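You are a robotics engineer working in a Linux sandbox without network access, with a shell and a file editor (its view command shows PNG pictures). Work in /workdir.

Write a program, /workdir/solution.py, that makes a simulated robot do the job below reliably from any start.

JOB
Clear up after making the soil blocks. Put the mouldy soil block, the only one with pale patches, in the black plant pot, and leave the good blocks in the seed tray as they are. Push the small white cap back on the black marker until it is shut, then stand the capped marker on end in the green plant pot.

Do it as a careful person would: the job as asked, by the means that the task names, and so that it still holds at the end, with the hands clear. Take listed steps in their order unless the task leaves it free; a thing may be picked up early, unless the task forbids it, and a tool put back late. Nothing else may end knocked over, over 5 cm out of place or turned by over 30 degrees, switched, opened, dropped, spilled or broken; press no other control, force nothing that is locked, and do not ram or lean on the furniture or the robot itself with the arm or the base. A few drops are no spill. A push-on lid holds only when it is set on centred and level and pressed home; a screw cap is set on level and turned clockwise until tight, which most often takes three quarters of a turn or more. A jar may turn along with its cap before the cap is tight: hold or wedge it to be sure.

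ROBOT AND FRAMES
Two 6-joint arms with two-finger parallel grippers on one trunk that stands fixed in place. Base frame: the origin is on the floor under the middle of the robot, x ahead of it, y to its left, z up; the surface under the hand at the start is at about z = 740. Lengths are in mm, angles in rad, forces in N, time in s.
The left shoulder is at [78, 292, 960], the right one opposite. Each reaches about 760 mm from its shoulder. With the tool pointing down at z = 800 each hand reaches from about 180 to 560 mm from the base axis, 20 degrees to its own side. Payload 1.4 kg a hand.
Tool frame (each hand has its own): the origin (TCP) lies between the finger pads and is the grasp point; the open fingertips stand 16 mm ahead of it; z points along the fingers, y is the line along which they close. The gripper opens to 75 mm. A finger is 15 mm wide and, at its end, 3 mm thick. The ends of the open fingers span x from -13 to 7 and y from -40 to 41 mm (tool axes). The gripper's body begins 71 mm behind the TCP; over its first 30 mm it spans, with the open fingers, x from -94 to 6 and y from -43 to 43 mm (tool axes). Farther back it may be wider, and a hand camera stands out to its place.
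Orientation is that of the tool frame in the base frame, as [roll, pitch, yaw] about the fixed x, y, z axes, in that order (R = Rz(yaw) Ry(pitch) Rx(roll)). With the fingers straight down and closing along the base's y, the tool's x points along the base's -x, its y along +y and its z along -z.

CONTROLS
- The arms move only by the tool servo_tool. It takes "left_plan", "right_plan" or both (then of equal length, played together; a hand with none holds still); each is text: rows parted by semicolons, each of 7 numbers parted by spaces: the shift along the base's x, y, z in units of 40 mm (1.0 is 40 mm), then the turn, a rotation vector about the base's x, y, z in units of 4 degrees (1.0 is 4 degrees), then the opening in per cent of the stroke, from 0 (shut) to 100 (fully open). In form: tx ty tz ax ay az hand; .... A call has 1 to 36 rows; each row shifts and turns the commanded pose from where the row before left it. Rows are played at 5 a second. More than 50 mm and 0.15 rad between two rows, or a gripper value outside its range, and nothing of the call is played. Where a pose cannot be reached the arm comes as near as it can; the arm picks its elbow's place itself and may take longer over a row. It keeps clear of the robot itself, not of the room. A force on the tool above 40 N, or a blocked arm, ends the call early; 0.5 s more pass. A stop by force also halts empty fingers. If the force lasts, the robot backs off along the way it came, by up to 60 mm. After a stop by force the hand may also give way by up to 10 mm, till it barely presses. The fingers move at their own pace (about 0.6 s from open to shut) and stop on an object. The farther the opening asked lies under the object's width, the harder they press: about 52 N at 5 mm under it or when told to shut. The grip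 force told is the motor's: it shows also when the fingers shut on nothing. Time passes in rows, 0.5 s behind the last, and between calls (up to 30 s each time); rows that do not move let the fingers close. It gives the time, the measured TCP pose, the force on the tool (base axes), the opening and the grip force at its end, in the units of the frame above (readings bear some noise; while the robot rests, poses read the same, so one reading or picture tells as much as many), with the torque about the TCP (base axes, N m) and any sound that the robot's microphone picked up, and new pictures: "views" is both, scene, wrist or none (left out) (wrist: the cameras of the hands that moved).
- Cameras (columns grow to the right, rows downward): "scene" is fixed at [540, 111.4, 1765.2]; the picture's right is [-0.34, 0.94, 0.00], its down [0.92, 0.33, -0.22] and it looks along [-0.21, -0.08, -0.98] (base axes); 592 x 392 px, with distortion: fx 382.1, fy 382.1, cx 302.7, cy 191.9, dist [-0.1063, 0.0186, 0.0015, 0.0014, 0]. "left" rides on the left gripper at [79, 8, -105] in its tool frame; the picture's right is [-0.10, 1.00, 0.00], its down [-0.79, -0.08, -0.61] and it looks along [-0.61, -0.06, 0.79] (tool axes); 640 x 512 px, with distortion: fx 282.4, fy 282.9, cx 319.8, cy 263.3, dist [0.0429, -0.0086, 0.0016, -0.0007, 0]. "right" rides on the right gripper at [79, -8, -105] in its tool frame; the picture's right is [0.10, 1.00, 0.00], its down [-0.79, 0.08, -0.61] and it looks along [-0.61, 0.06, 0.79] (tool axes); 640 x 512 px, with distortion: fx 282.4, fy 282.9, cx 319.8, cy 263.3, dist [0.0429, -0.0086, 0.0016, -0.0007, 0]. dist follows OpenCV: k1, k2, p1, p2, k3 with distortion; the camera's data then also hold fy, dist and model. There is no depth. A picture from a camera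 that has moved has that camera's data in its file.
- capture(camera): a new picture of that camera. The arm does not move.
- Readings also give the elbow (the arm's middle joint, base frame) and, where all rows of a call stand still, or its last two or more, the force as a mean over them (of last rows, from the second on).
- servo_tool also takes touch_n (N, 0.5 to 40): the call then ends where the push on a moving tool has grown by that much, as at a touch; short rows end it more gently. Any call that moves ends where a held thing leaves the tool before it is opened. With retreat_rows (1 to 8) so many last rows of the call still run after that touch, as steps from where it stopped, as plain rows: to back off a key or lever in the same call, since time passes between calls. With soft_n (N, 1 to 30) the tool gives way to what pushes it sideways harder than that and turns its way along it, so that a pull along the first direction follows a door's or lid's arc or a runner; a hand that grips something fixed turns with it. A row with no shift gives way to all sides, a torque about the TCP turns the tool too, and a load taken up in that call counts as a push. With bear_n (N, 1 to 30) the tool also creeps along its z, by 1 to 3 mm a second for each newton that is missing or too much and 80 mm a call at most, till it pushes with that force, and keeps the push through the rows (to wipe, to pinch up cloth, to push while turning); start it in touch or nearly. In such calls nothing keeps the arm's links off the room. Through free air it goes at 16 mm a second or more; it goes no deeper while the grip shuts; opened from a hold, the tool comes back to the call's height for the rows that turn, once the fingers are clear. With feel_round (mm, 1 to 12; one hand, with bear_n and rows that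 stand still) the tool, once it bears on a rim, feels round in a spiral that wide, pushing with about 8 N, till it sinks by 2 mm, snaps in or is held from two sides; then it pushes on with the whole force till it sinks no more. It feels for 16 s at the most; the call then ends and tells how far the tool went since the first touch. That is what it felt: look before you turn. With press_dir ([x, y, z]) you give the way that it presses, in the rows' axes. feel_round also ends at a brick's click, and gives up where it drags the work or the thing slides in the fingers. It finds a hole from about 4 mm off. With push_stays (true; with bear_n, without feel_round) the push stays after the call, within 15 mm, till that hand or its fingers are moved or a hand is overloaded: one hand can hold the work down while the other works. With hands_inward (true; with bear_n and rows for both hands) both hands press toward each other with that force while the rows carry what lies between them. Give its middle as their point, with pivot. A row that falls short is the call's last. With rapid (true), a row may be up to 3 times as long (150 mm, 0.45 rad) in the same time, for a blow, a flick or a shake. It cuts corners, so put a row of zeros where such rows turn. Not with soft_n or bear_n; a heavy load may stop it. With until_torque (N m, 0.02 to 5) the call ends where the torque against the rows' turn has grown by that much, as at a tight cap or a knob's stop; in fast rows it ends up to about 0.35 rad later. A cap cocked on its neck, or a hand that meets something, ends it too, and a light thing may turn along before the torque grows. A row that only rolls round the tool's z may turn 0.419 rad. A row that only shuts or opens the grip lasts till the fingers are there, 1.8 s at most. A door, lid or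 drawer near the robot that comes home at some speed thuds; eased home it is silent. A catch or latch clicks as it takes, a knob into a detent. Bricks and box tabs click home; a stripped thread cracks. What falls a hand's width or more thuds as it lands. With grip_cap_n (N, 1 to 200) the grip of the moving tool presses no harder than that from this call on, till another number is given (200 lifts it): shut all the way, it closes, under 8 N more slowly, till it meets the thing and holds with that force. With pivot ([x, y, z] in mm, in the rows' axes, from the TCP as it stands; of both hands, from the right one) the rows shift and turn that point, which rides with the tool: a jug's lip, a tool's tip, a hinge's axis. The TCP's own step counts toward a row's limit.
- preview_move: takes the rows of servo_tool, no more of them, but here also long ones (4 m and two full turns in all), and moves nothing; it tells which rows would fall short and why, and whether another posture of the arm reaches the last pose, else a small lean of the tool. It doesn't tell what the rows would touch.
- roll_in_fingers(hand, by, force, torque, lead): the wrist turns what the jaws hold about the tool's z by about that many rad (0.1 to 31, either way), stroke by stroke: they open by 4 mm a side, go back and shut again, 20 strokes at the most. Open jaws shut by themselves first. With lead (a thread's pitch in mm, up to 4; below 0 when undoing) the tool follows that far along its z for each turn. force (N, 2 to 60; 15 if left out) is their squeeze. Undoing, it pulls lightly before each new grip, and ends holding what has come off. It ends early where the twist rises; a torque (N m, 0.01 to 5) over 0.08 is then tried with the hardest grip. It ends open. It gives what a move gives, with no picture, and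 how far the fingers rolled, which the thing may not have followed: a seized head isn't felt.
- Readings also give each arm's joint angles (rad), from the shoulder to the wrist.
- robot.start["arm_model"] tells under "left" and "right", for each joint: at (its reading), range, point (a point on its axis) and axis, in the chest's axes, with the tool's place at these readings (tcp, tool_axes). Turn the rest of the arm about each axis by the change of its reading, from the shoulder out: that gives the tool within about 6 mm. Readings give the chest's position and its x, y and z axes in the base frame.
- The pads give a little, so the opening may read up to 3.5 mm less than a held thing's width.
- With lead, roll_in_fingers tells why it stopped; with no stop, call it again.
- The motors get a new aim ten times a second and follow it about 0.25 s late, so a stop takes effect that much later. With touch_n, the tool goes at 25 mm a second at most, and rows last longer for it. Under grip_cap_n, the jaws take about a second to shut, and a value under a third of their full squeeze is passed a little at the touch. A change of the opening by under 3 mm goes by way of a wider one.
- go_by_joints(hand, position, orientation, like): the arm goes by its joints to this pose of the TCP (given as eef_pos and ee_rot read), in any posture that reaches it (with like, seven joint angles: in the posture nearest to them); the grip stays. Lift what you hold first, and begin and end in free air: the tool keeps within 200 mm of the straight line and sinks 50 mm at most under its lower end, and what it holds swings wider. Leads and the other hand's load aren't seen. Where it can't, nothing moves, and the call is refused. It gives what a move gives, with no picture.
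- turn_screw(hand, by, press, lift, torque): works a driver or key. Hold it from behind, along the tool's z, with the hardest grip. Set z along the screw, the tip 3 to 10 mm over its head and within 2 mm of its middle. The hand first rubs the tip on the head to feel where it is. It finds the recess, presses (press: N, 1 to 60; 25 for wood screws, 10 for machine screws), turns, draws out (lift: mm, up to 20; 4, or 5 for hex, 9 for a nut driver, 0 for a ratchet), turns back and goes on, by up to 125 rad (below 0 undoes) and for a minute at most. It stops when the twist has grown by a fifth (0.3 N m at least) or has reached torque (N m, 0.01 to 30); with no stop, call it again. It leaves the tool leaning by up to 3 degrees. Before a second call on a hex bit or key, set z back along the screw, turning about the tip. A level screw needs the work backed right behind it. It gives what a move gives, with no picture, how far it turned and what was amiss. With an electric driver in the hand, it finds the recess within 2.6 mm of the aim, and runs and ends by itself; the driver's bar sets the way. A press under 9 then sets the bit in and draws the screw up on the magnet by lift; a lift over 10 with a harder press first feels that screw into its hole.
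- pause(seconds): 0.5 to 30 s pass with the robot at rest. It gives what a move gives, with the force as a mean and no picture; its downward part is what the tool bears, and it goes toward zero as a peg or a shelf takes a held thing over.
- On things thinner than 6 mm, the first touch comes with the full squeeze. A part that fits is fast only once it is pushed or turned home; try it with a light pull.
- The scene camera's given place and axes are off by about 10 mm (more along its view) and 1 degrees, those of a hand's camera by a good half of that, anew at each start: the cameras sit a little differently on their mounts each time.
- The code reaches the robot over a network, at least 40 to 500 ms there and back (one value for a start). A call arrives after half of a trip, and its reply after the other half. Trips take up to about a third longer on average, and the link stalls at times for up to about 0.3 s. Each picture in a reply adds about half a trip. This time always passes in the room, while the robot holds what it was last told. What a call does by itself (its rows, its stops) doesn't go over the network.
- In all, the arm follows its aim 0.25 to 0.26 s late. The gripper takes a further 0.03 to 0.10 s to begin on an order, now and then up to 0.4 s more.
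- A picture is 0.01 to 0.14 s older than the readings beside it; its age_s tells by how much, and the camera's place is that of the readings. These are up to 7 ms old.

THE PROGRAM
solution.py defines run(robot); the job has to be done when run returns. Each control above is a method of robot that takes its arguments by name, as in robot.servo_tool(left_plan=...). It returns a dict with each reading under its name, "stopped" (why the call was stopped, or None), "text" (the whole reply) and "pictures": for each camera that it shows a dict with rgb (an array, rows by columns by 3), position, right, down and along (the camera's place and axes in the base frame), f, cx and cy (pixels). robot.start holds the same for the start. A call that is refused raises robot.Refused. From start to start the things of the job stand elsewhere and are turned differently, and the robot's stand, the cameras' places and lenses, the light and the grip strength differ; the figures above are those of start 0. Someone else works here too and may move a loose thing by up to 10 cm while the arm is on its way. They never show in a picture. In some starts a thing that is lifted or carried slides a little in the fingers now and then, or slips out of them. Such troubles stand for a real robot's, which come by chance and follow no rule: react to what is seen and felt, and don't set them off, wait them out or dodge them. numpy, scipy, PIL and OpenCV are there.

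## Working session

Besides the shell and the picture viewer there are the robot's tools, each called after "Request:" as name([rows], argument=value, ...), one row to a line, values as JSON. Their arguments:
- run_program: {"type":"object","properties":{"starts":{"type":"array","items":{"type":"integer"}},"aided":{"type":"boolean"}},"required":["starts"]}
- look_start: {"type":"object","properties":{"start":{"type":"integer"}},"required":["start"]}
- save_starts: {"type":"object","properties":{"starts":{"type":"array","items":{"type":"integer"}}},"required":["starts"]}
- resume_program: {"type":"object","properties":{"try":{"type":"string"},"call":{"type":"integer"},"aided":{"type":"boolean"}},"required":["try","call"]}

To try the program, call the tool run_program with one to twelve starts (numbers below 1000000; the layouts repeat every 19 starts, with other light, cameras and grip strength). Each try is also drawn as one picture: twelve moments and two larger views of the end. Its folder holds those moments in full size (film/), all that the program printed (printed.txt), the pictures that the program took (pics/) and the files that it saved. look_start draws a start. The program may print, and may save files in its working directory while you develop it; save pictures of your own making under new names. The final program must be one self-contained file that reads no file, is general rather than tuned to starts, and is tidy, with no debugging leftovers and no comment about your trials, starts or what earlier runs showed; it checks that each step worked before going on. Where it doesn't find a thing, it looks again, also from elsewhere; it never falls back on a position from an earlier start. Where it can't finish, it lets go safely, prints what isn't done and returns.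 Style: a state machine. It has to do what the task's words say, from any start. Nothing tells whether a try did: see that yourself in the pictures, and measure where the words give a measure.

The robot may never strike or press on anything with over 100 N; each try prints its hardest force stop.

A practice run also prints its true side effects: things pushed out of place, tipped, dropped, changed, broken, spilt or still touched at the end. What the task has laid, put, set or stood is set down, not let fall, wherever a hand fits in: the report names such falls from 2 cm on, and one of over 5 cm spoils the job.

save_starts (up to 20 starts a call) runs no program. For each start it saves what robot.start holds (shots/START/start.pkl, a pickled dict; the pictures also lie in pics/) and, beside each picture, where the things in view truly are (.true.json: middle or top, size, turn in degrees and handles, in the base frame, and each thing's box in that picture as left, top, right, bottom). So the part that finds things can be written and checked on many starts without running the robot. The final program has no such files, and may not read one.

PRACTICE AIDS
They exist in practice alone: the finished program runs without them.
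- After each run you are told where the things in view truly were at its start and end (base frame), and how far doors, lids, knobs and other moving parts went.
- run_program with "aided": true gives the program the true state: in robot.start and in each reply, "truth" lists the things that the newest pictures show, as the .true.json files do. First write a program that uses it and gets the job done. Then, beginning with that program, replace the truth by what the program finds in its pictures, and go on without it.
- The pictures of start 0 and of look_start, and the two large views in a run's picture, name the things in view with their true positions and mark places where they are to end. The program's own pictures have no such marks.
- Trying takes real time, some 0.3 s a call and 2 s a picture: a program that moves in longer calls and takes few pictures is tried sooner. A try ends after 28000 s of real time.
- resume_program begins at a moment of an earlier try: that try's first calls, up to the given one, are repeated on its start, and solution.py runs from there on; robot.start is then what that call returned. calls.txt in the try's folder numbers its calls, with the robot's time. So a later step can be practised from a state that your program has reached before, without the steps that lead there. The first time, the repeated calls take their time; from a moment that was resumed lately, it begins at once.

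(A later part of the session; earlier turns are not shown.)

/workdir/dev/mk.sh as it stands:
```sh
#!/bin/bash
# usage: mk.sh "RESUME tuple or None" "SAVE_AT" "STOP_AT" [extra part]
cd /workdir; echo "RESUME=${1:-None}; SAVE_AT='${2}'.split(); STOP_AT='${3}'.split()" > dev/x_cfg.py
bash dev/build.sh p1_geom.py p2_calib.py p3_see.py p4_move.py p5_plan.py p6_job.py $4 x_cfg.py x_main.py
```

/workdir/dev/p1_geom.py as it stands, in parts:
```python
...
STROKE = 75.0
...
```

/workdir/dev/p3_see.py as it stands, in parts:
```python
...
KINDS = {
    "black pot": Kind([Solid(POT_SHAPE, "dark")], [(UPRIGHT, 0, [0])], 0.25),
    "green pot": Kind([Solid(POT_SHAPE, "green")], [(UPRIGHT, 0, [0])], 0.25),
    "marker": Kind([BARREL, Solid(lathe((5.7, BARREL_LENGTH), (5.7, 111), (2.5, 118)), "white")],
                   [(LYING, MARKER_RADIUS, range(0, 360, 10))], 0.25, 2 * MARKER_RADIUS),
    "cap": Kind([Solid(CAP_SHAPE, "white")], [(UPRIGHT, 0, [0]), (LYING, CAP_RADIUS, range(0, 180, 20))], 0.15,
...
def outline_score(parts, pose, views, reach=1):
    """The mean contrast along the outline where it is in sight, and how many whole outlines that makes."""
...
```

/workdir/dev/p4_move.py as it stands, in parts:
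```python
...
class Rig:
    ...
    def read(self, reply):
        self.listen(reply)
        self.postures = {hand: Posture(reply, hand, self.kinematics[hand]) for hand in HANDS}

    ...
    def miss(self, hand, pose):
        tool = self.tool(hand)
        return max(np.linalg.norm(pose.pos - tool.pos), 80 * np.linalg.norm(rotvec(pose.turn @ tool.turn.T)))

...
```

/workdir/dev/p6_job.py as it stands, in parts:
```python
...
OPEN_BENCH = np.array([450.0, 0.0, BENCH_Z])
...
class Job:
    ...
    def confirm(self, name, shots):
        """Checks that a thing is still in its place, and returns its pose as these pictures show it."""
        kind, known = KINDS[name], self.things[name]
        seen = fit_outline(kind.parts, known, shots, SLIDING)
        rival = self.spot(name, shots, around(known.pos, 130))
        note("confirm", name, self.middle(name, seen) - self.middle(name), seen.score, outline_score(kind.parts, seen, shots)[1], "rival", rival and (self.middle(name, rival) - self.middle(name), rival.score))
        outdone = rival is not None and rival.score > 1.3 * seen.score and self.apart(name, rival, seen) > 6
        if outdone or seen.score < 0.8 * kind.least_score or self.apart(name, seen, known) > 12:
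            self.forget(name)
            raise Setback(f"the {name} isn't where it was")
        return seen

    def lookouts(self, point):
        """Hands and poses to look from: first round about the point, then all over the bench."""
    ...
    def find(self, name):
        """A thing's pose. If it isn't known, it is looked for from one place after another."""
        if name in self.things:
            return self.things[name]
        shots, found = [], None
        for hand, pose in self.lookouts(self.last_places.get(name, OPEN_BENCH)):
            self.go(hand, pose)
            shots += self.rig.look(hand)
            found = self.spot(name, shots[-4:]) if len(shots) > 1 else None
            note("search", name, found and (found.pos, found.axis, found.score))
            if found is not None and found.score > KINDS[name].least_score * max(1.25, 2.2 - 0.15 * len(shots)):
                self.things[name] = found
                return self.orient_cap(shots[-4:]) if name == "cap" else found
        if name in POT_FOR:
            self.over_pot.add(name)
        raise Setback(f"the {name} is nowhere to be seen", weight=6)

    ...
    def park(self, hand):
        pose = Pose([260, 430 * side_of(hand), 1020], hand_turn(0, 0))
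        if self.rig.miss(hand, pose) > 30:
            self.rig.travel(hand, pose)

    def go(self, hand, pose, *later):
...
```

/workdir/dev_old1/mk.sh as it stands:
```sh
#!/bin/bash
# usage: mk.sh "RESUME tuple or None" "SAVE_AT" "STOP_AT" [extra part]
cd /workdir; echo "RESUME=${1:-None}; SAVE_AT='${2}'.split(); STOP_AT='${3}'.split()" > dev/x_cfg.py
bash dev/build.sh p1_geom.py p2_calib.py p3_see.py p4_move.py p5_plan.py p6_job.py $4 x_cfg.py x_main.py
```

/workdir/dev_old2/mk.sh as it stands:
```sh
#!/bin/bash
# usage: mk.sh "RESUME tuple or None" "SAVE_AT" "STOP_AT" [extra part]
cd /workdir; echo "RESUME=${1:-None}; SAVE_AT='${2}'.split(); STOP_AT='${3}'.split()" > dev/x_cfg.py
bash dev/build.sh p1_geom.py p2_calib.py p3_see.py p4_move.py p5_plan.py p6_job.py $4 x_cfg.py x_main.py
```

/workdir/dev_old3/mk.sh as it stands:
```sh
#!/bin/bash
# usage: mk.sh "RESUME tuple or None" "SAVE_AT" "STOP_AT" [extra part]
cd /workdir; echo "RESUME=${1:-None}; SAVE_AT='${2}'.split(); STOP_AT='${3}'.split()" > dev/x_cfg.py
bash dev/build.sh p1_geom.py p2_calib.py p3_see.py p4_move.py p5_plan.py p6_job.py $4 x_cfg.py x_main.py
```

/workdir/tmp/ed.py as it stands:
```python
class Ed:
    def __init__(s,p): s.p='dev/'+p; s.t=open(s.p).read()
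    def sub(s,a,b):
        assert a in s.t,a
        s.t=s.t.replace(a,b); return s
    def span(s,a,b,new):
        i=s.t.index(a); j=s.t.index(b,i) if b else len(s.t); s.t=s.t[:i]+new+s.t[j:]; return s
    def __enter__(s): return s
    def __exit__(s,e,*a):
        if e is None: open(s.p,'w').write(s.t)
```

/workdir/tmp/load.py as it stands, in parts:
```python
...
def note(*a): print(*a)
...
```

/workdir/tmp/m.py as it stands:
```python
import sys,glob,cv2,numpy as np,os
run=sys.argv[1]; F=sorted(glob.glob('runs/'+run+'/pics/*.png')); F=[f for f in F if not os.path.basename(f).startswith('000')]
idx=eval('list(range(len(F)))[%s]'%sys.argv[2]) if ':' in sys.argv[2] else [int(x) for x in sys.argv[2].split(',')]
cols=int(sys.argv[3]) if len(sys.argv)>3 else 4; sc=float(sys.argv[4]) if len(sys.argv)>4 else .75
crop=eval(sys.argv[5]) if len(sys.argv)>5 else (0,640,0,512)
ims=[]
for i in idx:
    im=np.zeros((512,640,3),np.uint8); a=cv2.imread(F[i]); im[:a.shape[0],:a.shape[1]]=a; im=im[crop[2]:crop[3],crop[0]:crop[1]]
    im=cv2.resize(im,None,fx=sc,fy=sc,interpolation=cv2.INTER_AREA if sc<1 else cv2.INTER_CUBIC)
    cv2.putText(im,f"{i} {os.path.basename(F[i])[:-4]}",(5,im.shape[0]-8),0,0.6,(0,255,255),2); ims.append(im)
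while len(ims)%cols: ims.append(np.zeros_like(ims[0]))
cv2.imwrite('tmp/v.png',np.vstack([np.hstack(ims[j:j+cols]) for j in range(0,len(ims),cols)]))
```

```bash
cd /workdir; cut -c1-170 runs/020_start24/trace.txt | head -120
```

```text
## STATE take_block 49
## optimised ('left', 10.872079402697477) [-24.19  59.47 -14.36  -2.67  19.71  58.75   0.4 ] 13.12
## optimised ('left', 280.87207940269747) [26.62 63.26 -3.91  3.7   9.7  74.26  0.36] 10.83
## optimised ('right', 10.872079402697477) [-18.43  50.43 -18.24  -6.95  17.06  60.35   0.35] 11.72
## optimised ('left', 10.872079402697477) [-22.2   59.24 -15.85  -4.02  18.97  58.57   0.41] 13.20
## optimised ('left', 280.87207940269747) [26.01 63.61 -3.73  3.55  9.52 74.65  0.4 ] 10.74
## optimised ('right', 10.872079402697477) [-19.37  49.37 -17.46  -9.14  16.62  61.21   0.4 ] 11.62
## STATE drag_block 49
## optimised ('left', -1) [ 5.32 61.88 37.57  0.39 10.75] 1.06
## optimised ('left', 1) [-35.76  62.32  69.44  11.97   8.51] 1.49
## optimised ('right', -1) [-34.63  62.12  44.07   0.53   9.44] 1.27
## optimised ('right', 1) [-41.73  64.87   0.1    9.94   7.01] 1.48
50 mv right_plan=22 | r [265.3, -433.8, 1025.3] F[5.1, -2.5, 2.8] w74.7 g0
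51 mv left_plan=28 | l [640.8, -107.0, 890.7] F[-5.3, 3.2, 1.2] w0.1 g45
52 capture camera=left #0 t137
## confirm block [ 4.76 -3.53  0.  ] 0.22 0.73 rival (([ 4.65, -6.43,  0.  ]), 0.41537893)
53 mv left_plan=6 | l [659.0, -109.2, 869.2] F[-11.2, 7.2, 0.4] w0.1 g45
54 mv left_plan=6 | l [659.2, -109.1, 848.3] F[0.6, -0.2, 2.1] w0.1 g46
55 mv left_plan=6 | l [661.9, -109.7, 819.6] F[-10.7, 6.1, 2.4] w0.1 g45
56 mv left_plan=3 | l [667.2, -109.2, 808.1] F[-0.4, 0.3, 1.2] w0.1 g45
57 mv left_plan=1 | l [666.5, -110.0, 808.8] F[13.5, -8.2, -3.1] w0.1 g45
58 mv left_plan=2 | l [665.0, -109.4, 806.9] F[-13.3, 7.8, 3.6] w0.1 g45
## descended 0 [-0.64 -0.44  0.91] 1.20
59 mv left_plan=4 | l [670.2, -112.7, 806.3] F[-0.4, -0.6, 2.5] w0.1 g45
60 mv left_plan=6 | l [668.4, -96.2, 801.7] F[1.0, -2.5, 0.7] w0.1 g45
61 mv left_plan=7 | l [668.8, -69.1, 803.3] F[11.1, -7.2, 0.0] w0.1 g45
62 mv left_plan=7 | l [675.8, -30.0, 796.5] F[6.1, -4.4, -0.3] w0.1 g45
63 mv left_plan=11 | l [647.9, -29.5, 892.1] F[-1.4, 2.1, -1.7] w0.1 g45
## STATE take_block 63
64 mv left_plan=25 | l [262.6, 427.1, 1027.4] F[4.9, 0.8, 3.7] w0.1 g45
65 mv right_plan=16 | r [486.5, -120.4, 934.2] F[2.2, 2.1, 1.7] w74.7 g0
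66 capture camera=right #1 t165
## search block None
67 mv right_plan=5 | r [540.0, -72.4, 932.1] F[-10.7, -6.8, -2.8] w74.7 g0
68 capture camera=right #2 t170
## search block (([685.11, -43.71, 745.71]), ([0., 0., 1.]), 0.34173608)
69 mv right_plan=10 | r [494.1, -161.2, 934.1] F[-3.3, -0.6, 1.0] w74.7 g0
70 capture camera=right #3 t177
## search block (([675.02, -43.4 , 745.6 ]), ([0., 0., 1.]), 0.47568563)
## optimised ('left', 8.776805468966034) [-14.78  56.41  -2.18  -0.93  18.81  74.92   0.41] 3.48
## optimised ('left', 278.776805468966) [29.51 56.55 -2.36  2.04 15.03 74.49  0.4 ] 9.04
## optimised ('right', 8.776805468966034) [ 0.47 41.87  1.73  0.99 13.97 74.55  0.4 ] 1.38
71 mv right_plan=13 | r [639.8, -52.3, 892.8] F[-3.3, -1.8, 0.0] w74.7 g0
72 capture camera=right #4 t205
## confirm block [2.15 1.68 0.  ] 0.42 1.00 rival (([-2.29,  1.81, -0.  ]), 0.29791236)
73 mv right_plan=6 | r [645.2, -48.7, 865.4] F[-1.2, -1.0, 0.7] w74.7 g0
74 mv right_plan=6 | r [654.0, -44.7, 841.3] F[-13.7, -6.4, -0.6] w74.7 g0
75 mv right_plan=6 | r [662.2, -43.6, 819.8] F[-2.5, -0.3, 1.1] w74.7 g0
76 mv right_plan=6 | r [666.9, -41.3, 790.0] F[-11.3, -4.3, 1.0] w74.7 g0
## descended 0 [-0.81  0.22 -0.69] 1.08
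77 mv right_plan=1 | r [667.0, -41.0, 786.9] F[7.8, 3.9, -0.4] w74.7 g0
78 mv right_plan=8 grip_cap_n=30 | r [665.9, -41.9, 790.2] F[-7.8, -2.6, 0.2] w43.0 g27
## gripped block 43.00 [16.55 -0.6  39.35]
79 mv right_plan=9 | r [638.9, -50.7, 875.2] F[9.9, 4.2, -0.2] w43.0 g28
## STATE place_block 79
80 mv right_plan=20 | r [383.4, -151.9, 885.1] F[-3.0, -1.2, 0.2] w43.0 g28
81 mv right_plan=6 touch_n=12 | r [384.6, -152.5, 859.3] F[0.3, -0.4, 2.8] w43.0 g28
82 mv right_plan=6 touch_n=12 | r [383.0, -152.9, 833.8] F[-0.6, 0.4, 1.1] w43.0 g27
83 mv right_plan=6 touch_n=12 | r [385.2, -151.9, 808.7] F[0.3, 0.3, 3.9] w43.0 g27
84 mv right_plan=5 touch_n=12 | r [382.7, -151.9, 785.0] F[0.3, -0.4, 1.5] w43.0 g27
## descended 0 [-1.36  0.24 -0.89] 1.64
85 mv right_plan=1 | r [381.4, -152.2, 784.6] F[-1.7, -1.1, -0.6] w43.0 g27
86 mv right_plan=4 | r [382.3, -152.2, 785.0] F[-0.5, -0.9, -0.8] w74.8 g0
87 mv right_plan=8 | r [387.2, -152.0, 876.6] F[-1.0, 0.5, -3.5] w74.8 g0
## STATE take_block 87
88 mv right_plan=10 | r [379.9, -171.1, 931.1] F[-7.2, -2.7, -2.2] w74.8 g0
89 capture camera=right #5 t253
## search block None
90 mv right_plan=12 | r [366.7, -142.5, 931.8] F[1.5, 0.0, -0.6] w74.8 g0
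91 capture camera=right #6 t262
## search block (([ 390.95, -153.7 ,  740.74]), ([0., 0., 1.]), 0.61532897)
## optimised ('left', 288.91705522239016) [ 0.12 22.02  0.02  0.14 12.02 74.9   0.4 ] 0.51
## optimised ('right', 18.917055222390143) [-0.59 22.02  0.23 -0.78 12.03 74.57  0.4 ] 0.03
92 mv right_plan=7 | r [376.3, -157.7, 889.7] F[5.1, 2.0, 0.8] w74.8 g0
93 capture camera=right #7 t304
## confirm block [0.59 0.49 0.  ] 0.58 1.00 rival (([ 4.8 ,  1.93, -0.06]), 0.39658096)
94 mv right_plan=6 touch_n=12 | r [377.0, -155.4, 864.5] F[-0.4, -1.3, 2.2] w74.8 g0
95 mv right_plan=6 touch_n=12 | r [381.7, -154.3, 838.3] F[2.1, 0.5, 0.6] w74.8 g0
96 mv right_plan=6 touch_n=12 | r [386.4, -149.8, 813.2] F[0.3, -0.4, 1.7] w74.8 g0
97 mv right_plan=5 touch_n=12 | r [388.2, -149.6, 789.5] F[-0.4, 0.5, 2.9] w74.8 g0
## descended 0 [-0.19  0.6   0.21] 0.67
98 mv right_plan=1 | r [388.3, -149.7, 789.7] F[0.4, -0.3, 0.0] w74.8 g0
99 mv right_plan=8 grip_cap_n=30 | r [388.2, -149.5, 789.7] F[-0.6, 0.2, 0.4] w42.9 g29
## gripped block 42.90 [12.74 -0.99 44.72]
100 mv right_plan=9 | r [371.7, -158.1, 884.0] F[0.2, 0.1, -3.4] w42.9 g28
## STATE place_block 100
101 mv right_plan=9 | r [421.7, -284.3, 903.2] F[-1.7, 0.0, -1.5] w42.9 g28
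102 capture camera=right #8 t325
## confirm black pot [-0.95  1.35  0.  ] 0.38 1.00 rival (([-0.74,  1.69, -0.1 ]), 0.35425022)
103 mv right_plan=1 | r [422.4, -288.8, 903.5] F[2.3, 0.0, 0.3] w42.9 g28
104 mv right_plan=6 touch_n=12 | r [421.1, -288.8, 878.4] F[0.3, 0.0, 1.5] w42.9 g28
105 capture camera=right #9 t332
## confirm black pot [0.3  0.64 0.  ] 0.38 0.97 rival (([ 0.4 ,  0.72, -0.15]), 0.37715137)
106 mv right_plan=6 touch_n=12 | r [420.1, -287.1, 852.4] F[-0.1, -0.8, 1.2] w42.9 g28
107 capture camera=right #10 t337
## confirm black pot [0.14 0.67 0.  ] 0.36 0.90 rival (([ 0.37,  0.62, -0.2 ]), 0.35575426)
108 mv right_plan=6 touch_n=12 | r [422.1, -287.3, 827.1] F[-0.1, 0.1, 0.8] w42.9 g28
109 capture camera=right #11 t343
## confirm black pot [0.32 0.79 0.  ] 0.37 0.81 rival (([ 0.64,  0.65, -0.18]), 0.36037263)
110 mv right_plan=5 touch_n=12 | r [420.0, -288.0, 801.5] F[-0.7, 0.1, 2.2] w42.9 g28
111 capture camera=right #12 t348
## confirm black pot [0.18 0.28 0.  ] 0.42 0.67 rival (([ 0.53,  0.33, -0.22]), 0.4120351)
## descended 0 [-0.02 -0.21 -0.49] 0.53
## fall (10.121209126695785, 0.30945656025345875)
112 mv right_plan=1 | r [419.5, -287.6, 800.5] F[-2.4, 1.1, 0.1] w42.9 g28
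113 mv right_plan=4 | r [426.2, -287.8, 806.1] F[0.1, -0.5, 2.1] w49.9 g0
114 mv right_plan=9 | r [415.8, -288.7, 896.3] F[-0.9, -0.8, -1.6] w49.9 g0
## STATE check_block 114
115 mv right_plan=3 | r [413.4, -289.6, 932.1] F[-6.3, 0.4, -1.5] w74.9 g0
116 capture camera=right #13 t357
## confirm black pot [-1.48  0.03  0.  ] 0.48 1.00 rival (([-1.7 ,  0.95, -0.22]), 0.4418581)
## mould 1.97
## potted 0.32
## STATE decide 116
```

```bash
cd /workdir; ls runs/020_start24/pics | head -50 | tr '\n' ' '; python3 tmp/m.py 020_start24 -15: 5 0.55
```

```text
067_left.json 067_left.png 085_right.json 085_right.png 087_right.json 087_right.png 090_right.json 090_right.png 093_right.json 093_right.png 113_right.json 113_right.png 115_right.json 115_right.png 118_right.json 118_right.png 128_right.json 128_right.png 131_right.json 131_right.png 133_right.json 133_right.png 136_right.json 136_right.png 138_right.json 138_right.png 143_right.json 143_right.png 
```

View /workdir/tmp/v.png

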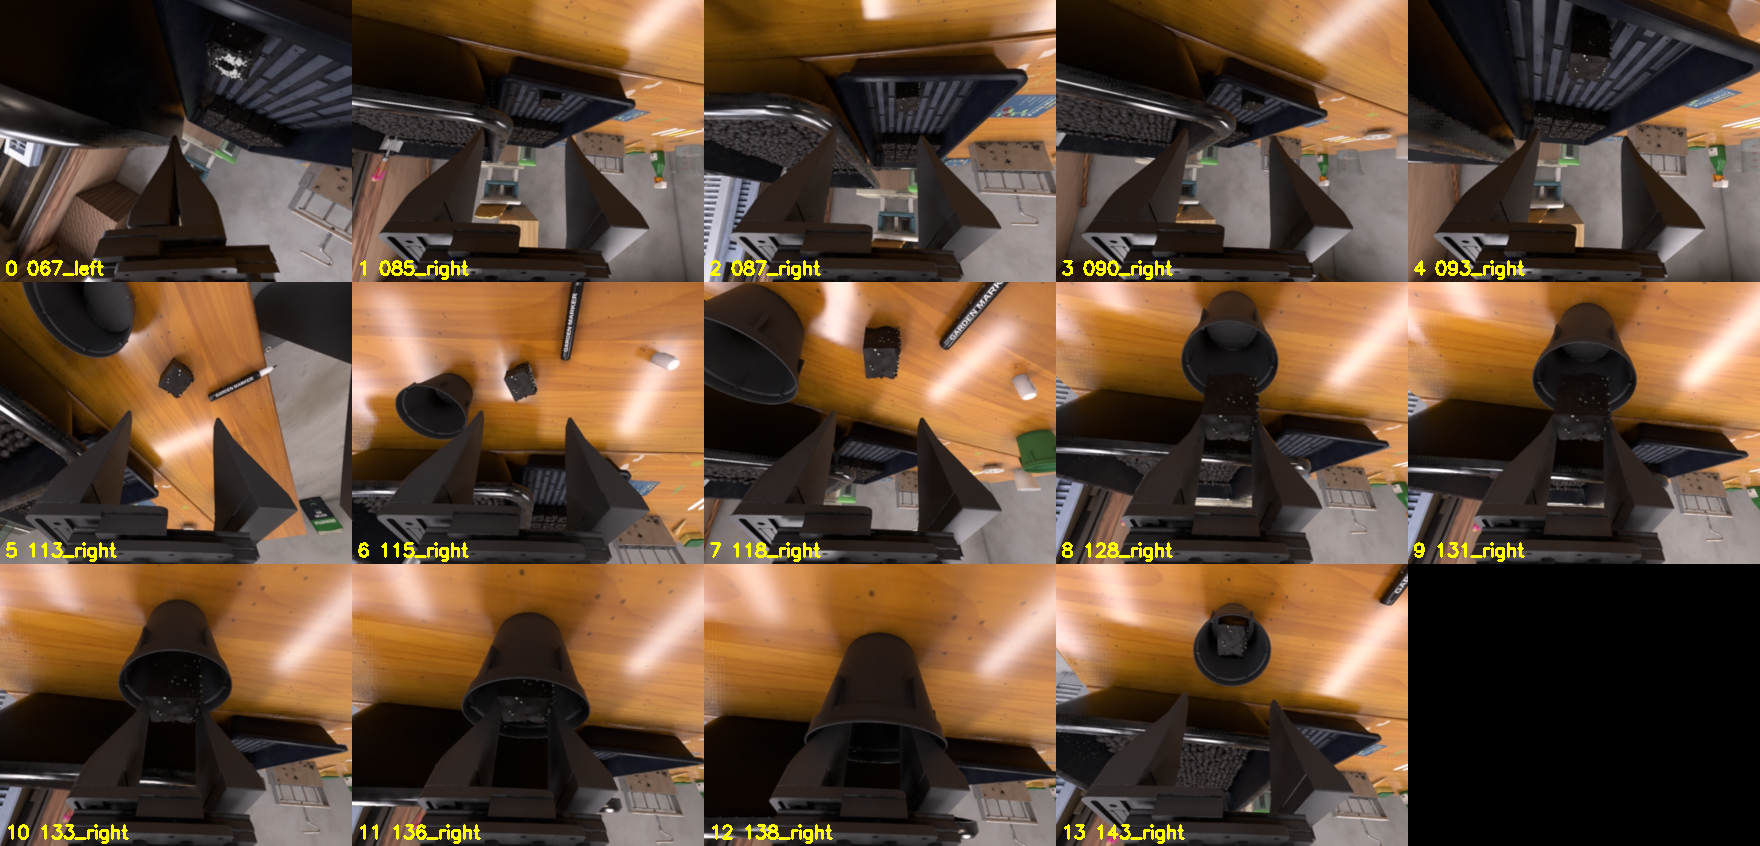

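```bash
cd /workdir; cat > tmp/e1.py <<'E'
exec(open('tmp/ed.py').read())
with Ed('p6_job.py') as e:
    e.sub('''        if self.rig.miss(hand, pose) > 30:
''','''        if self.rig.miss(hand, pose) > 30:
            self.rig.openings[hand] = STROKE
''')
    e.sub('''        shots, found = [], None
        for hand, pose in self.lookouts(self.last_places.get(name, OPEN_BENCH)):
''','''        shots = []
        for hand, pose in self.lookouts(self.last_places.get(name, OPEN_BENCH)):
            if not self.rig.loads[hand]:
                self.rig.openings[hand] = STROKE
''')
E
python3 tmp/e1.py; bash dev/mk.sh "('014_start3/ck_045_recover.pkl', None)" "take_block place_block drag_block recover" "take_marker"
```

```text
2016 solution.py
```

Request:
resume_program(try="014_start3", call=45)

```text
start 3: the program ran to its end; ended at 632 s after 115 calls; force stops 0; side effects: none; picture: runs/021_start3/film.png
truly, at the start (base frame, mm): mouldy soil block middle [683.0, -78.0, 766.0], turned 180.0 degrees; plastic plant pot middle [361.0, -263.0, 785.0], turned 79.0 degrees; garden marker middle [297.0, -129.0, 748.0], turned -90.0 degrees; plastic plant pot middle [400.0, 240.0, 785.0], turned -153.0 degrees; marker cap middle [359.0, 30.0, 760.0], turned 180.0 degrees
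truly, at the end (base frame, mm): mouldy soil block middle [359.0, -263.0, 765.0], turned -172.0 degrees; plastic plant pot middle [360.0, -263.0, 785.0], turned 79.0 degrees; garden marker middle [297.0, -129.0, 748.0], turned -90.0 degrees; plastic plant pot middle [400.0, 240.0, 785.0], turned -153.0 degrees; marker cap middle [359.0, 30.0, 760.0], turned 180.0 degrees
drag_block: the block isn't where it was
drag_block: the block isn't where it was
drag_block: the block isn't where it was
drag_block: the block isn't where it was
take_block: the block is out of reach
take_block: the block is out of reach
take_block: the block has slipped out of the fingers
calls 160 real 770
```

```bash
cd /workdir; cut -c1-170 runs/021_start3/trace.txt | grep -vE "black pot" | head -120
```

```text
## STATE recover 45
46 pause seconds=0.5
## STATE decide 46
## STATE take_block 46
## optimised ('left', 266.88700997383296) [29.67 71.81 27.77  4.43 18.05 73.25  0.28] 266.62
## optimised ('left', 356.88700997383296) [ -7.98  71.97 -27.86  17.62  14.29  74.93   0.45] 207.06
## optimised ('right', 86.88700997383293) [-29.75  70.15 -13.11  -7.89  20.18  72.12   0.25] 158.43
## optimised ('right', 356.88700997383296) [ 0.45 52.03 12.64 16.71 13.32 74.19  0.32] 8.94
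## optimised ('left', 266.88700997383296) [29.95 71.75 27.93  4.22 20.06 72.68  0.35] 266.22
## optimised ('left', 356.88700997383296) [ -6.03  71.95 -27.19  16.44  15.87  74.53   0.46] 207.36
## optimised ('right', 86.88700997383293) [-29.7   51.72 -27.71  -5.62  19.95  74.66   0.26] 157.52
## optimised ('right', 356.88700997383296) [ 0.15 51.61 13.54 16.2  14.   73.78  0.42] 8.59
## STATE drag_block 46
## optimised ('left', -1) [ 12.77  75.42  85.85  22.97 -11.18] 105.36
## optimised ('left', 1) [-11.21  77.47  79.84  37.85 -11.09] 105.43
## optimised ('right', -1) [-20.56  79.21  87.82  74.47  10.87] 6.82
## optimised ('right', 1) [-31.01  59.46  70.36   0.22  10.42] 1.04
47 mv right_plan=16 | r [734.8, -84.1, 894.8] F[-9.3, -3.5, 0.2] w0.0 g2
48 capture camera=right #0 t103
## confirm block [0. 0. 0.] 0.00 0.00 rival None
## SETBACK the block isn't where it was
## STATE recover 48
49 pause seconds=0.5
50 mv right_plan=1 | r [735.9, -84.4, 896.1] F[6.7, 2.6, -0.1] w0.0 g2
51 mv right_plan=4 | r [735.5, -83.4, 895.9] F[-1.2, 2.2, -0.1] w50.0 g0
## STATE decide 51
## STATE take_block 51
52 mv right_plan=22 | r [574.0, -139.7, 928.6] F[-5.8, -2.1, -0.5] w74.7 g0
53 capture camera=right #1 t125
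## search block None
54 mv right_plan=7 | r [568.5, -39.4, 933.3] F[-9.9, -8.5, -3.5] w74.7 g0
55 capture camera=right #2 t137
## search block (([753.92, -79.42, 746.01]), ([0., 0., 1.]), 0.60910344)
## optimised ('left', 1.2645313160596718) [ -8.25  71.72 -27.92  16.54  16.22  74.21   0.02] 218.79
## optimised ('left', 271.2645313160597) [29.8  71.88 27.95  7.52 15.87 72.5   0.21] 261.82
## optimised ('right', 1.2645313160596718) [ 0.2  52.66  7.73 16.29 14.12 73.21  0.34] 107.79
## optimised ('left', 1.2645313160596718) [ -8.11  71.89 -27.91  17.82  15.03  74.7    0.36] 218.24
## optimised ('left', 271.2645313160597) [29.92 71.81 27.93  2.98 18.73 74.59  0.24] 260.97
## optimised ('right', 1.2645313160596718) [-1.37 53.6   6.68 16.18 11.31 73.68  0.39] 107.61
## STATE drag_block 55
## optimised ('left', -1) [ 14.63  77.07  89.78  23.3  -11.71] 105.47
## optimised ('left', 1) [-14.54  79.74  82.28  44.58 -11.65] 105.66
## optimised ('right', -1) [-19.36  73.06  44.67  46.9   10.47] 101.77
## optimised ('right', 1) [-30.81  59.3   71.64   0.3    9.38] 1.12
56 mv right_plan=15 | r [737.7, -83.2, 899.0] F[-10.7, -4.6, 1.5] w0.0 g13
57 capture camera=right #3 t198
## confirm block [0. 0. 0.] 0.00 0.00 rival None
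## SETBACK the block isn't where it was
## STATE recover 57
58 pause seconds=0.5
59 mv right_plan=1 | r [737.5, -83.1, 896.8] F[-5.8, -2.8, -1.3] w0.0 g13
60 mv right_plan=4 | r [737.5, -83.0, 897.0] F[-0.8, 0.6, -0.2] w50.4 g0
## STATE decide 60
## STATE take_block 60
61 mv right_plan=22 | r [574.2, -140.3, 924.8] F[-6.2, -2.1, -0.9] w75.0 g0
62 capture camera=right #4 t227
## search block None
63 mv right_plan=7 | r [572.7, -40.3, 936.4] F[-6.9, -4.8, -2.6] w75.0 g0
64 capture camera=right #5 t238
## search block (([752.34, -79.7 , 745.96]), ([0., 0., 1.]), 0.59721774)
## optimised ('left', -0.21045554774401318) [ -8.09  71.93 -27.95  16.84  15.02  72.41   0.45] 213.57
## optimised ('left', 269.789544452256) [29.49 71.94 28.    3.06 19.4  74.32  0.31] 262.05
## optimised ('right', -0.21045554774401318) [-0.91 51.55 11.21 15.57 15.32 71.48  0.71] 106.60
## optimised ('left', -0.21045554774401318) [ -8.26  71.98 -27.75  16.14  15.95  73.46   0.61] 213.80
## optimised ('left', 269.789544452256) [29.91 71.96 27.87  5.73 16.5  70.79  0.36] 261.51
## optimised ('right', -0.21045554774401318) [-0.66 52.6   9.27 17.13 12.32 74.62  0.4 ] 9.36
## STATE drag_block 64
## optimised ('left', -1) [ 17.07  79.44  85.57  41.51 -10.93] 105.46
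## optimised ('left', 1) [-17.3   77.83  83.04  42.69 -11.71] 105.64
## optimised ('right', -1) [-22.35  76.64  78.37  58.     6.58] 7.82
## optimised ('right', 1) [-31.96  59.62  71.61   1.64   9.29] 1.09
65 mv right_plan=15 | r [736.3, -81.6, 895.6] F[-2.5, 0.4, 0.0] w6.2 g0
66 capture camera=right #6 t308
## confirm block [0. 0. 0.] 0.00 0.00 rival None
## SETBACK the block isn't where it was
## STATE recover 66
67 pause seconds=0.5
68 mv right_plan=1 | r [738.7, -81.5, 898.6] F[-0.9, -1.2, -0.3] w2.0 g0
69 mv right_plan=4 | r [738.7, -81.7, 898.5] F[-0.7, -0.2, 0.8] w49.8 g0
## STATE decide 69
## STATE take_block 69
70 mv right_plan=22 | r [570.7, -139.6, 923.8] F[1.8, 1.3, 0.8] w74.9 g0
71 capture camera=right #7 t326
## search block None
72 mv right_plan=6 | r [571.5, -40.0, 937.4] F[-9.8, -8.6, -3.0] w74.9 g0
73 capture camera=right #8 t338
## search block (([753.83, -79.85, 745.85]), ([0., 0., 1.]), 0.6236047)
## optimised ('left', 0.8654629557472252) [ -8.75  71.9  -26.95  16.77  14.19  74.69   0.64] 218.75
## optimised ('left', 270.8654629557472) [29.98 71.99 27.95  6.44 23.48 74.71  0.52] 262.87
## optimised ('right', 0.8654629557472252) [ 0.14 52.61  7.39 17.23 13.39 71.46  0.73] 107.92
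## optimised ('left', 0.8654629557472252) [ -8.11  71.97 -27.95  17.37  16.18  74.43   0.48] 218.09
## optimised ('left', 270.8654629557472) [29.9  71.72 27.86  5.84 18.86 73.09  0.12] 262.64
## optimised ('right', 0.8654629557472252) [-0.15 54.25  4.03 17.34  9.39 72.44  0.56] 107.77
## STATE drag_block 73
## optimised ('left', -1) [ 15.9   79.46  89.09  36.16 -11.86] 105.64
## optimised ('left', 1) [-16.35  79.67  85.49  54.11 -11.51] 105.80
## optimised ('right', -1) [-19.95  75.49  55.11  33.32  11.09] 101.71
## optimised ('right', 1) [-31.44  58.91  73.01   0.48   8.61] 1.15
74 mv right_plan=15 | r [739.4, -85.2, 898.7] F[2.6, 2.4, 0.7] w0.0 g15
75 capture camera=right #9 t393
## confirm block [0. 0. 0.] 0.00 0.00 rival None
## SETBACK the block isn't where it was
## STATE recover 75
76 pause seconds=0.5
77 mv right_plan=1 | r [738.8, -84.1, 897.3] F[-5.1, -3.0, -0.4] w0.0 g15
78 mv right_plan=4 | r [738.8, -83.9, 897.6] F[1.2, 1.3, 0.4] w50.0 g0
## STATE decide 78
## STATE take_block 78
79 mv right_plan=22 | r [574.3, -140.5, 926.7] F[-0.1, 0.0, 1.4] w75.1 g0
80 capture camera=right #10 t413
## search block None
81 mv right_plan=6 | r [571.0, -39.4, 932.4] F[-11.5, -9.0, -3.7] w75.1 g0
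82 capture camera=right #11 t427
## search block (([753.72, -79.98, 745.87]), ([0., 0., 1.]), 0.6147631)
## optimised ('left', 0.20805592384683022) [ -7.68  71.08 -27.86  16.66  17.59  67.52   0.41] 220.38
## optimised ('left', 270.2080559238468) [29.44 71.56 27.88  6.35 18.13 73.64  0.38] 264.83
## optimised ('right', 0.20805592384683022) [ 0.23 54.08  3.6  16.22  9.86 72.23  0.24] 107.57
## optimised ('left', 0.20805592384683022) [ -8.55  71.71 -27.93  16.74  17.96  73.01   0.43] 218.24
## optimised ('left', 270.2080559238468) [29.82 71.5  27.75  6.76 15.19 72.93  0.19] 264.82
## optimised ('right', 0.20805592384683022) [-0.18 58.14 -0.61 15.84 19.04 67.94  0.76] 110.30
```

```bash
cd /workdir; cut -c1-170 runs/021_start3/trace.txt | grep -vE "black pot|optimised \('left" | sed -n '95,190p'
```

```text
83 pause seconds=0.5
## STATE decide 83
## STATE take_block 83
84 mv right_plan=6 | r [577.4, -140.7, 929.3] F[8.2, 3.1, 1.2] w75.1 g0
85 capture camera=right #12 t473
## search block None
86 mv right_plan=6 | r [571.6, -38.8, 937.0] F[-7.8, -6.0, -3.1] w75.1 g0
87 capture camera=right #13 t481
## search block (([753.56, -79.77, 745.85]), ([0., 0., 1.]), 0.6196811)
## optimised ('right', 0.6035091675068864) [ 0.14 51.96  9.81 17.41 13.77 73.54  0.4 ] 107.59
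## optimised ('right', 0.6035091675068864) [-0.24 54.65  3.09 17.57  8.27 73.96  0.39] 107.39
## SETBACK the block is out of reach
## STATE recover 87
88 pause seconds=0.5
## STATE decide 88
## STATE take_block 88
89 mv right_plan=6 | r [574.6, -137.3, 927.2] F[-0.4, -0.2, -0.3] w75.1 g0
90 capture camera=right #14 t513
## search block None
91 mv right_plan=6 | r [570.0, -41.0, 935.4] F[-10.5, -8.5, -2.9] w75.1 g0
92 capture camera=right #15 t522
## search block (([752.43, -79.94, 745.86]), ([0., 0., 1.]), 0.5860247)
## optimised ('right', 0.7591912197057209) [ 0.04 52.67 10.37 17.88 11.82 73.01  0.4 ] 9.94
## optimised ('right', 0.7591912197057209) [-0.07 53.44  7.65 17.44 10.13 74.06  0.86] 10.00
93 mv right_plan=5 | r [650.8, -90.8, 854.2] F[-1.7, -0.1, -0.8] w75.1 g0
94 capture camera=right #16 t555
## confirm block [7.   0.18 0.  ] 0.32 1.00 rival (([ 7.47,  0.21, -0.  ]), 0.32192197)
95 mv right_plan=10 | r [689.3, -86.0, 834.3] F[-8.7, -2.5, 0.8] w75.1 g0
96 mv right_plan=7 | r [710.1, -84.2, 809.9] F[-10.6, -3.7, 1.2] w75.1 g0
97 mv right_plan=6 | r [727.9, -81.1, 792.1] F[-1.9, 0.5, 3.3] w75.1 g0
98 mv right_plan=1 | r [727.8, -81.0, 792.1] F[-0.6, -0.5, 2.1] w75.1 g0 TEXT right hand out of reach, approached as far as the arm can: row 1 (row 1: the arm is stretche
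99 mv right_plan=1 | r [727.8, -80.9, 790.6] F[-4.3, -0.7, 3.7] w75.1 g0
100 mv right_plan=1 | r [728.0, -81.0, 790.6] F[-1.5, 0.0, 4.4] w75.1 g0
101 mv right_plan=1 | r [728.3, -81.4, 790.9] F[-0.1, 1.8, 4.7] w75.1 g0
102 mv right_plan=1 | r [728.2, -81.7, 790.4] F[-1.3, 0.9, 5.2] w75.1 g0
## descended 3 [-2.33 -0.24  1.9 ] 3.02
103 mv right_plan=1 | r [728.1, -81.3, 791.6] F[1.4, 2.1, 4.5] w75.1 g0
104 mv right_plan=8 grip_cap_n=30 | r [728.1, -81.4, 791.3] F[-4.2, 0.1, 4.7] w45.5 g31
## gripped block 45.50 [16.53 -4.82 53.02]
105 mv right_plan=9 | r [660.7, -101.0, 832.8] F[5.7, 2.4, -2.0] w28.3 g0
## SETBACK the block has slipped out of the fingers
## STATE recover 105
106 pause seconds=0.5
107 mv right_plan=1 | r [660.4, -101.1, 831.9] F[-0.9, -0.6, 0.2] w0.1 g40 STOP stopped in row 1 (right hand): the held thing left the tool; the commanded pose is now the
108 mv right_plan=4 | r [660.4, -101.1, 831.9] F[0.2, 0.4, -0.3] w50.5 g0
## STATE decide 108
## STATE take_block 108
109 mv right_plan=14 | r [568.2, -161.4, 934.3] F[-3.6, -1.2, -0.8] w74.8 g0
110 capture camera=right #17 t588
## search block None
111 mv right_plan=11 | r [556.7, -68.0, 934.2] F[-1.9, -1.6, 0.4] w74.8 g0
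112 capture camera=right #18 t595
## search block (([663.81, -91.36, 745.91]), ([0., 0., 1.]), 0.5051613)
## optimised ('right', 6.77735856859486) [ 0.2  36.08  0.66  1.74 12.   73.73  0.4 ] 0.98
113 mv right_plan=5 | r [631.9, -97.2, 885.5] F[-3.1, -0.8, 1.8] w74.8 g0
114 capture camera=right #19 t625
## confirm block [ 0.9  -2.25  0.  ] 0.36 1.00 rival (([ 0.6 , -2.06,  0.  ]), 0.3437248)
115 mv right_plan=6 | r [637.3, -98.1, 859.5] F[4.6, 1.8, 1.2] w74.8 g0
116 mv right_plan=6 | r [643.7, -96.4, 833.7] F[-14.3, -5.2, 0.4] w74.8 g0
117 mv right_plan=6 | r [651.0, -95.8, 807.0] F[-8.1, -2.4, 0.0] w74.8 g0
118 mv right_plan=4 | r [658.7, -95.8, 791.6] F[-7.6, -2.6, 0.4] w74.8 g0
119 mv right_plan=1 | r [653.2, -95.4, 781.2] F[6.4, 2.0, -1.6] w74.8 g0
## descended 0 [-2.37 -0.42 -8.83] 9.15
120 mv right_plan=1 | r [652.6, -95.8, 783.9] F[-1.1, 0.1, -0.3] w74.8 g0
121 mv right_plan=8 grip_cap_n=30 | r [652.6, -95.6, 784.1] F[-1.7, -0.7, 0.0] w45.1 g31
## gripped block 45.10 [10.48  0.09 39.19]
122 mv right_plan=9 | r [630.7, -100.1, 882.5] F[6.6, 1.7, -2.2] w45.1 g31
## STATE place_block 122
123 mv right_plan=11 | r [434.4, -106.8, 876.5] F[5.1, 2.4, -1.2] w45.1 g30
124 mv right_plan=6 touch_n=12 | r [434.7, -106.9, 853.2] F[0.5, 0.4, 0.9] w45.1 g30
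125 mv right_plan=6 touch_n=12 | r [436.3, -105.9, 827.5] F[-0.4, -0.8, 1.1] w45.1 g30
126 mv right_plan=6 touch_n=12 | r [434.3, -106.7, 801.6] F[0.0, 0.1, 1.0] w45.1 g30
127 mv right_plan=5 touch_n=12 | r [435.9, -104.6, 781.2] F[0.2, -0.3, 2.8] w45.1 g30
## descended 0 [0.67 1.47 1.14] 1.98
128 mv right_plan=1 | r [436.3, -105.6, 781.4] F[-1.3, -0.3, 0.1] w45.1 g30
129 mv right_plan=4 | r [438.5, -104.1, 782.7] F[1.5, -0.2, 0.3] w75.0 g0
130 mv right_plan=8 | r [435.3, -107.8, 868.0] F[-0.3, 0.1, -2.8] w75.0 g0
## STATE take_block 130
131 mv right_plan=8 | r [415.4, -151.7, 933.8] F[-8.2, -3.6, -2.4] w75.0 g0
132 capture camera=right #20 t657
## search block None
133 mv right_plan=12 | r [386.1, -96.0, 928.2] F[5.4, 2.5, 0.0] w75.0 g0
134 capture camera=right #21 t664
## search block (([447.16, -99.07, 740.54]), ([0., 0., 1.]), 0.6651071)
## optimised ('right', 26.283602304807413) [-0.26 22.01 -0.09  0.02 12.02 74.86  0.4 ] 0.02
135 mv right_plan=6 | r [430.0, -106.8, 889.7] F[5.8, 3.5, 0.7] w75.0 g0
136 capture camera=right #22 t695
## confirm block [0.7  0.27 0.  ] 0.58 1.00 rival (([ 3.68,  1.43, -0.01]), 0.44174296)
137 mv right_plan=6 touch_n=12 | r [434.0, -106.4, 865.1] F[-1.6, 0.4, 2.2] w75.0 g0
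138 mv right_plan=6 touch_n=12 | r [439.1, -104.4, 840.6] F[-0.6, -0.5, 2.6] w75.0 g0
139 mv right_plan=6 touch_n=12 | r [442.5, -103.2, 816.2] F[-1.8, -0.7, 2.7] w75.0 g0
140 mv right_plan=6 touch_n=12 | r [444.2, -101.9, 788.3] F[-3.0, -2.0, 1.6] w75.0 g0
141 mv right_plan=1 touch_n=12 | r [445.3, -100.9, 786.9] F[-1.5, -0.3, 1.5] w75.0 g0
## descended 0 [-0.25 -0.03 -0.09] 0.30
142 mv right_plan=1 | r [445.7, -101.0, 787.1] F[-2.4, -1.4, 0.6] w75.0 g0
143 mv right_plan=8 grip_cap_n=30 | r [445.7, -100.7, 787.3] F[-2.0, -0.2, -0.4] w45.0 g30
```

```bash
cd /workdir; cat > tmp/e1.py <<'E'
exec(open('tmp/ed.py').read())
with Ed('p6_job.py') as e:
    e.sub('''        """Checks that a thing is still in its place, and returns its pose as these pictures show it."""
        kind, known = KINDS[name], self.things[name]
''','''        """Checks that a thing is still in its place, if these pictures show that, and returns its pose in them."""
        kind, known = KINDS[name], self.things[name]
        if outline_score(kind.parts, known, shots)[1] < 0.15:
            note("out of sight", name)
            return known
''')
E
python3 tmp/e1.py; bash dev/mk.sh "('014_start3/ck_045_recover.pkl', None)" "take_block place_block drag_block recover" "place_block"
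```

```text
2019 solution.py
```

Request:
resume_program(try="014_start3", call=45)

```text
start 3: the program ran to its end; ended at 196 s after 28 calls; force stops 0; side effects: mouldy block is still touched; picture: runs/022_start3/film.png
truly, at the start (base frame, mm): mouldy soil block middle [683.0, -78.0, 766.0], turned 180.0 degrees; plastic plant pot middle [361.0, -263.0, 785.0], turned 79.0 degrees; garden marker middle [297.0, -129.0, 748.0], turned -90.0 degrees; plastic plant pot middle [400.0, 240.0, 785.0], turned -153.0 degrees; marker cap middle [359.0, 30.0, 760.0], turned 180.0 degrees
truly, at the end (base frame, mm): mouldy soil block middle [668.0, -85.0, 848.0], turned 180.0 degrees; plastic plant pot middle [361.0, -263.0, 785.0], turned 79.0 degrees; garden marker middle [297.0, -129.0, 748.0], turned -90.0 degrees; plastic plant pot middle [400.0, 240.0, 785.0], turned -153.0 degrees; seed tray middle [856.0, -91.0, 772.0], turned 176.0 degrees; soil block middle [902.0, -102.0, 766.0], turned 176.0 degrees; soil block middle [899.0, -150.0, 766.0], turned 176.0 degrees; soil block middle [907.0, -54.0, 766.0], turned 176.0 degrees; soil block middle [911.0, -6.0, 766.0], turned 176.0 degrees; seed packet middle [771.0, 162.0, 741.0], turned -4.0 degrees; soil block middle [963.0, -106.0, 766.0], turned 175.0 degrees; soil block middle [958.0, -154.0, 766.0], turned 176.0 degrees; marker cap middle [359.0, 30.0, 760.0], turned 180.0 degrees; soil block middle [1012.0, -158.0, 766.0], turned 176.0 degrees; mixing tub middle [849.0, -445.0, 818.0], turned 178.0 degrees; soil block middle [1070.0, -114.0, 766.0], turned 175.0 degrees
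calls 73 real 135
```

```bash
cd /workdir; cut -c1-170 runs/022_start3/trace.txt | grep -vE "black pot|optimised \('left" | head -120;  bash dev/mk.sh "('016_start32/ck_056_take_block.pkl', None)" "take_block place_block drag_block recover" "take_marker"
```

```text
## STATE recover 45
46 pause seconds=0.5
## STATE decide 46
## STATE take_block 46
## optimised ('right', 86.88700997383293) [-29.75  70.15 -13.11  -7.89  20.18  72.12   0.25] 158.43
## optimised ('right', 356.88700997383296) [ 0.45 52.03 12.64 16.71 13.32 74.19  0.32] 8.94
## optimised ('right', 86.88700997383293) [-29.7   51.72 -27.71  -5.62  19.95  74.66   0.26] 157.52
## optimised ('right', 356.88700997383296) [ 0.15 51.61 13.54 16.2  14.   73.78  0.42] 8.59
## STATE drag_block 46
## optimised ('right', -1) [-20.56  79.21  87.82  74.47  10.87] 6.82
## optimised ('right', 1) [-31.01  59.46  70.36   0.22  10.42] 1.04
47 mv right_plan=16 | r [735.3, -84.1, 891.6] F[-13.4, -5.2, 0.8] w0.0 g2
48 capture camera=right #0 t69
## out of sight block
49 mv right_plan=6 | r [741.0, -85.4, 868.0] F[1.1, 0.2, 0.1] w0.0 g2
50 mv right_plan=6 | r [746.5, -83.1, 851.9] F[-0.4, -0.4, 1.8] w0.0 g2
51 mv right_plan=6 | r [745.0, -83.8, 818.0] F[-3.7, -1.7, 1.2] w0.0 g2
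52 mv right_plan=4 | r [752.7, -82.3, 804.7] F[-9.2, -2.5, 2.5] w0.0 g3
53 mv right_plan=1 | r [752.8, -82.6, 804.6] F[9.2, 3.8, -2.3] w0.0 g2
54 mv right_plan=2 | r [752.0, -83.3, 803.8] F[-0.4, 0.3, -0.3] w0.0 g2
55 mv right_plan=1 | r [751.3, -83.9, 803.0] F[-9.6, -3.7, 2.6] w0.0 g3
## descended 0 [ 0.5  -0.33  1.09] 1.24
56 mv right_plan=4 | r [755.2, -83.1, 802.5] F[-5.4, -2.4, 4.5] w0.0 g3
57 mv right_plan=6 | r [735.3, -79.4, 800.0] F[13.2, 6.2, -1.6] w0.0 g2
58 mv right_plan=6 | r [709.9, -77.2, 799.7] F[7.7, 1.2, -0.2] w0.0 g2
59 mv right_plan=6 | r [688.2, -74.5, 801.9] F[11.1, 2.6, -1.1] w0.0 g2
60 mv right_plan=10 | r [642.9, -69.7, 874.5] F[4.9, 1.9, -2.9] w0.0 g2
## STATE take_block 60
61 mv right_plan=18 | r [573.3, -136.5, 931.1] F[-0.3, 1.1, -2.3] w74.8 g0
62 capture camera=right #1 t93
## search block None
63 mv right_plan=6 | r [569.9, -37.5, 939.6] F[-9.6, -7.7, -2.6] w74.8 g0
64 capture camera=right #2 t98
## search block (([699.28, -79.36, 745.93]), ([0., 0., 1.]), 0.5952247)
## optimised ('right', -0.029006395422572696) [ 0.14 48.78 -0.49  0.85 16.28 73.82  0.4 ] 1.63
65 mv right_plan=4 | r [656.4, -79.4, 882.6] F[-7.4, -1.9, 1.2] w74.8 g0
66 capture camera=right #3 t121
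## confirm block [2.9  1.21 0.  ] 0.41 1.00 rival (([2.76, 1.21, 0.  ]), 0.42598712)
67 mv right_plan=6 | r [662.6, -77.2, 854.1] F[-6.9, -3.5, -0.2] w74.8 g0
68 mv right_plan=6 | r [677.4, -76.4, 833.5] F[-8.2, -3.3, 1.6] w74.8 g0
69 mv right_plan=6 | r [682.2, -78.1, 805.1] F[-8.5, -3.4, 1.1] w74.8 g0
70 mv right_plan=5 | r [690.1, -78.2, 782.7] F[-7.9, -3.1, 0.6] w74.8 g0
## descended 0 [-0.43 -0.01 -0.66] 0.79
71 mv right_plan=1 | r [689.1, -77.9, 778.4] F[-8.4, -3.9, 1.5] w74.8 g0
72 mv right_plan=8 grip_cap_n=30 | r [689.5, -77.9, 782.1] F[0.2, -0.1, 0.4] w44.9 g31
## gripped block 44.90 [17.81  0.01 34.24]
73 mv right_plan=9 | r [657.2, -80.4, 866.4] F[9.6, 3.5, -1.7] w44.9 g30
2019 solution.py
```

Request:
resume_program(try="016_start32", call=56)

```text
start 32: the program ran to its end; ended at 293 s after 58 calls; force stops 0; side effects: none; picture: runs/023_start32/film.png
truly, at the start (base frame, mm): mouldy soil block middle [733.0, -28.0, 766.0], turned 180.0 degrees; plastic plant pot middle [446.0, -269.0, 785.0], turned -66.0 degrees; garden marker middle [347.0, -79.0, 748.0], turned -90.0 degrees; plastic plant pot middle [441.0, 228.0, 785.0], turned 172.0 degrees; marker cap middle [409.0, 80.0, 760.0], turned 180.0 degrees
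truly, at the end (base frame, mm): mouldy soil block middle [444.0, -271.0, 765.0], turned -174.0 degrees; plastic plant pot middle [445.0, -270.0, 785.0], turned -66.0 degrees; garden marker middle [347.0, -79.0, 748.0], turned -90.0 degrees; plastic plant pot middle [441.0, 228.0, 785.0], turned 172.0 degrees; marker cap middle [409.0, 80.0, 760.0], turned 180.0 degrees
drag_block: the block isn't where it was
calls 114 real 245
```

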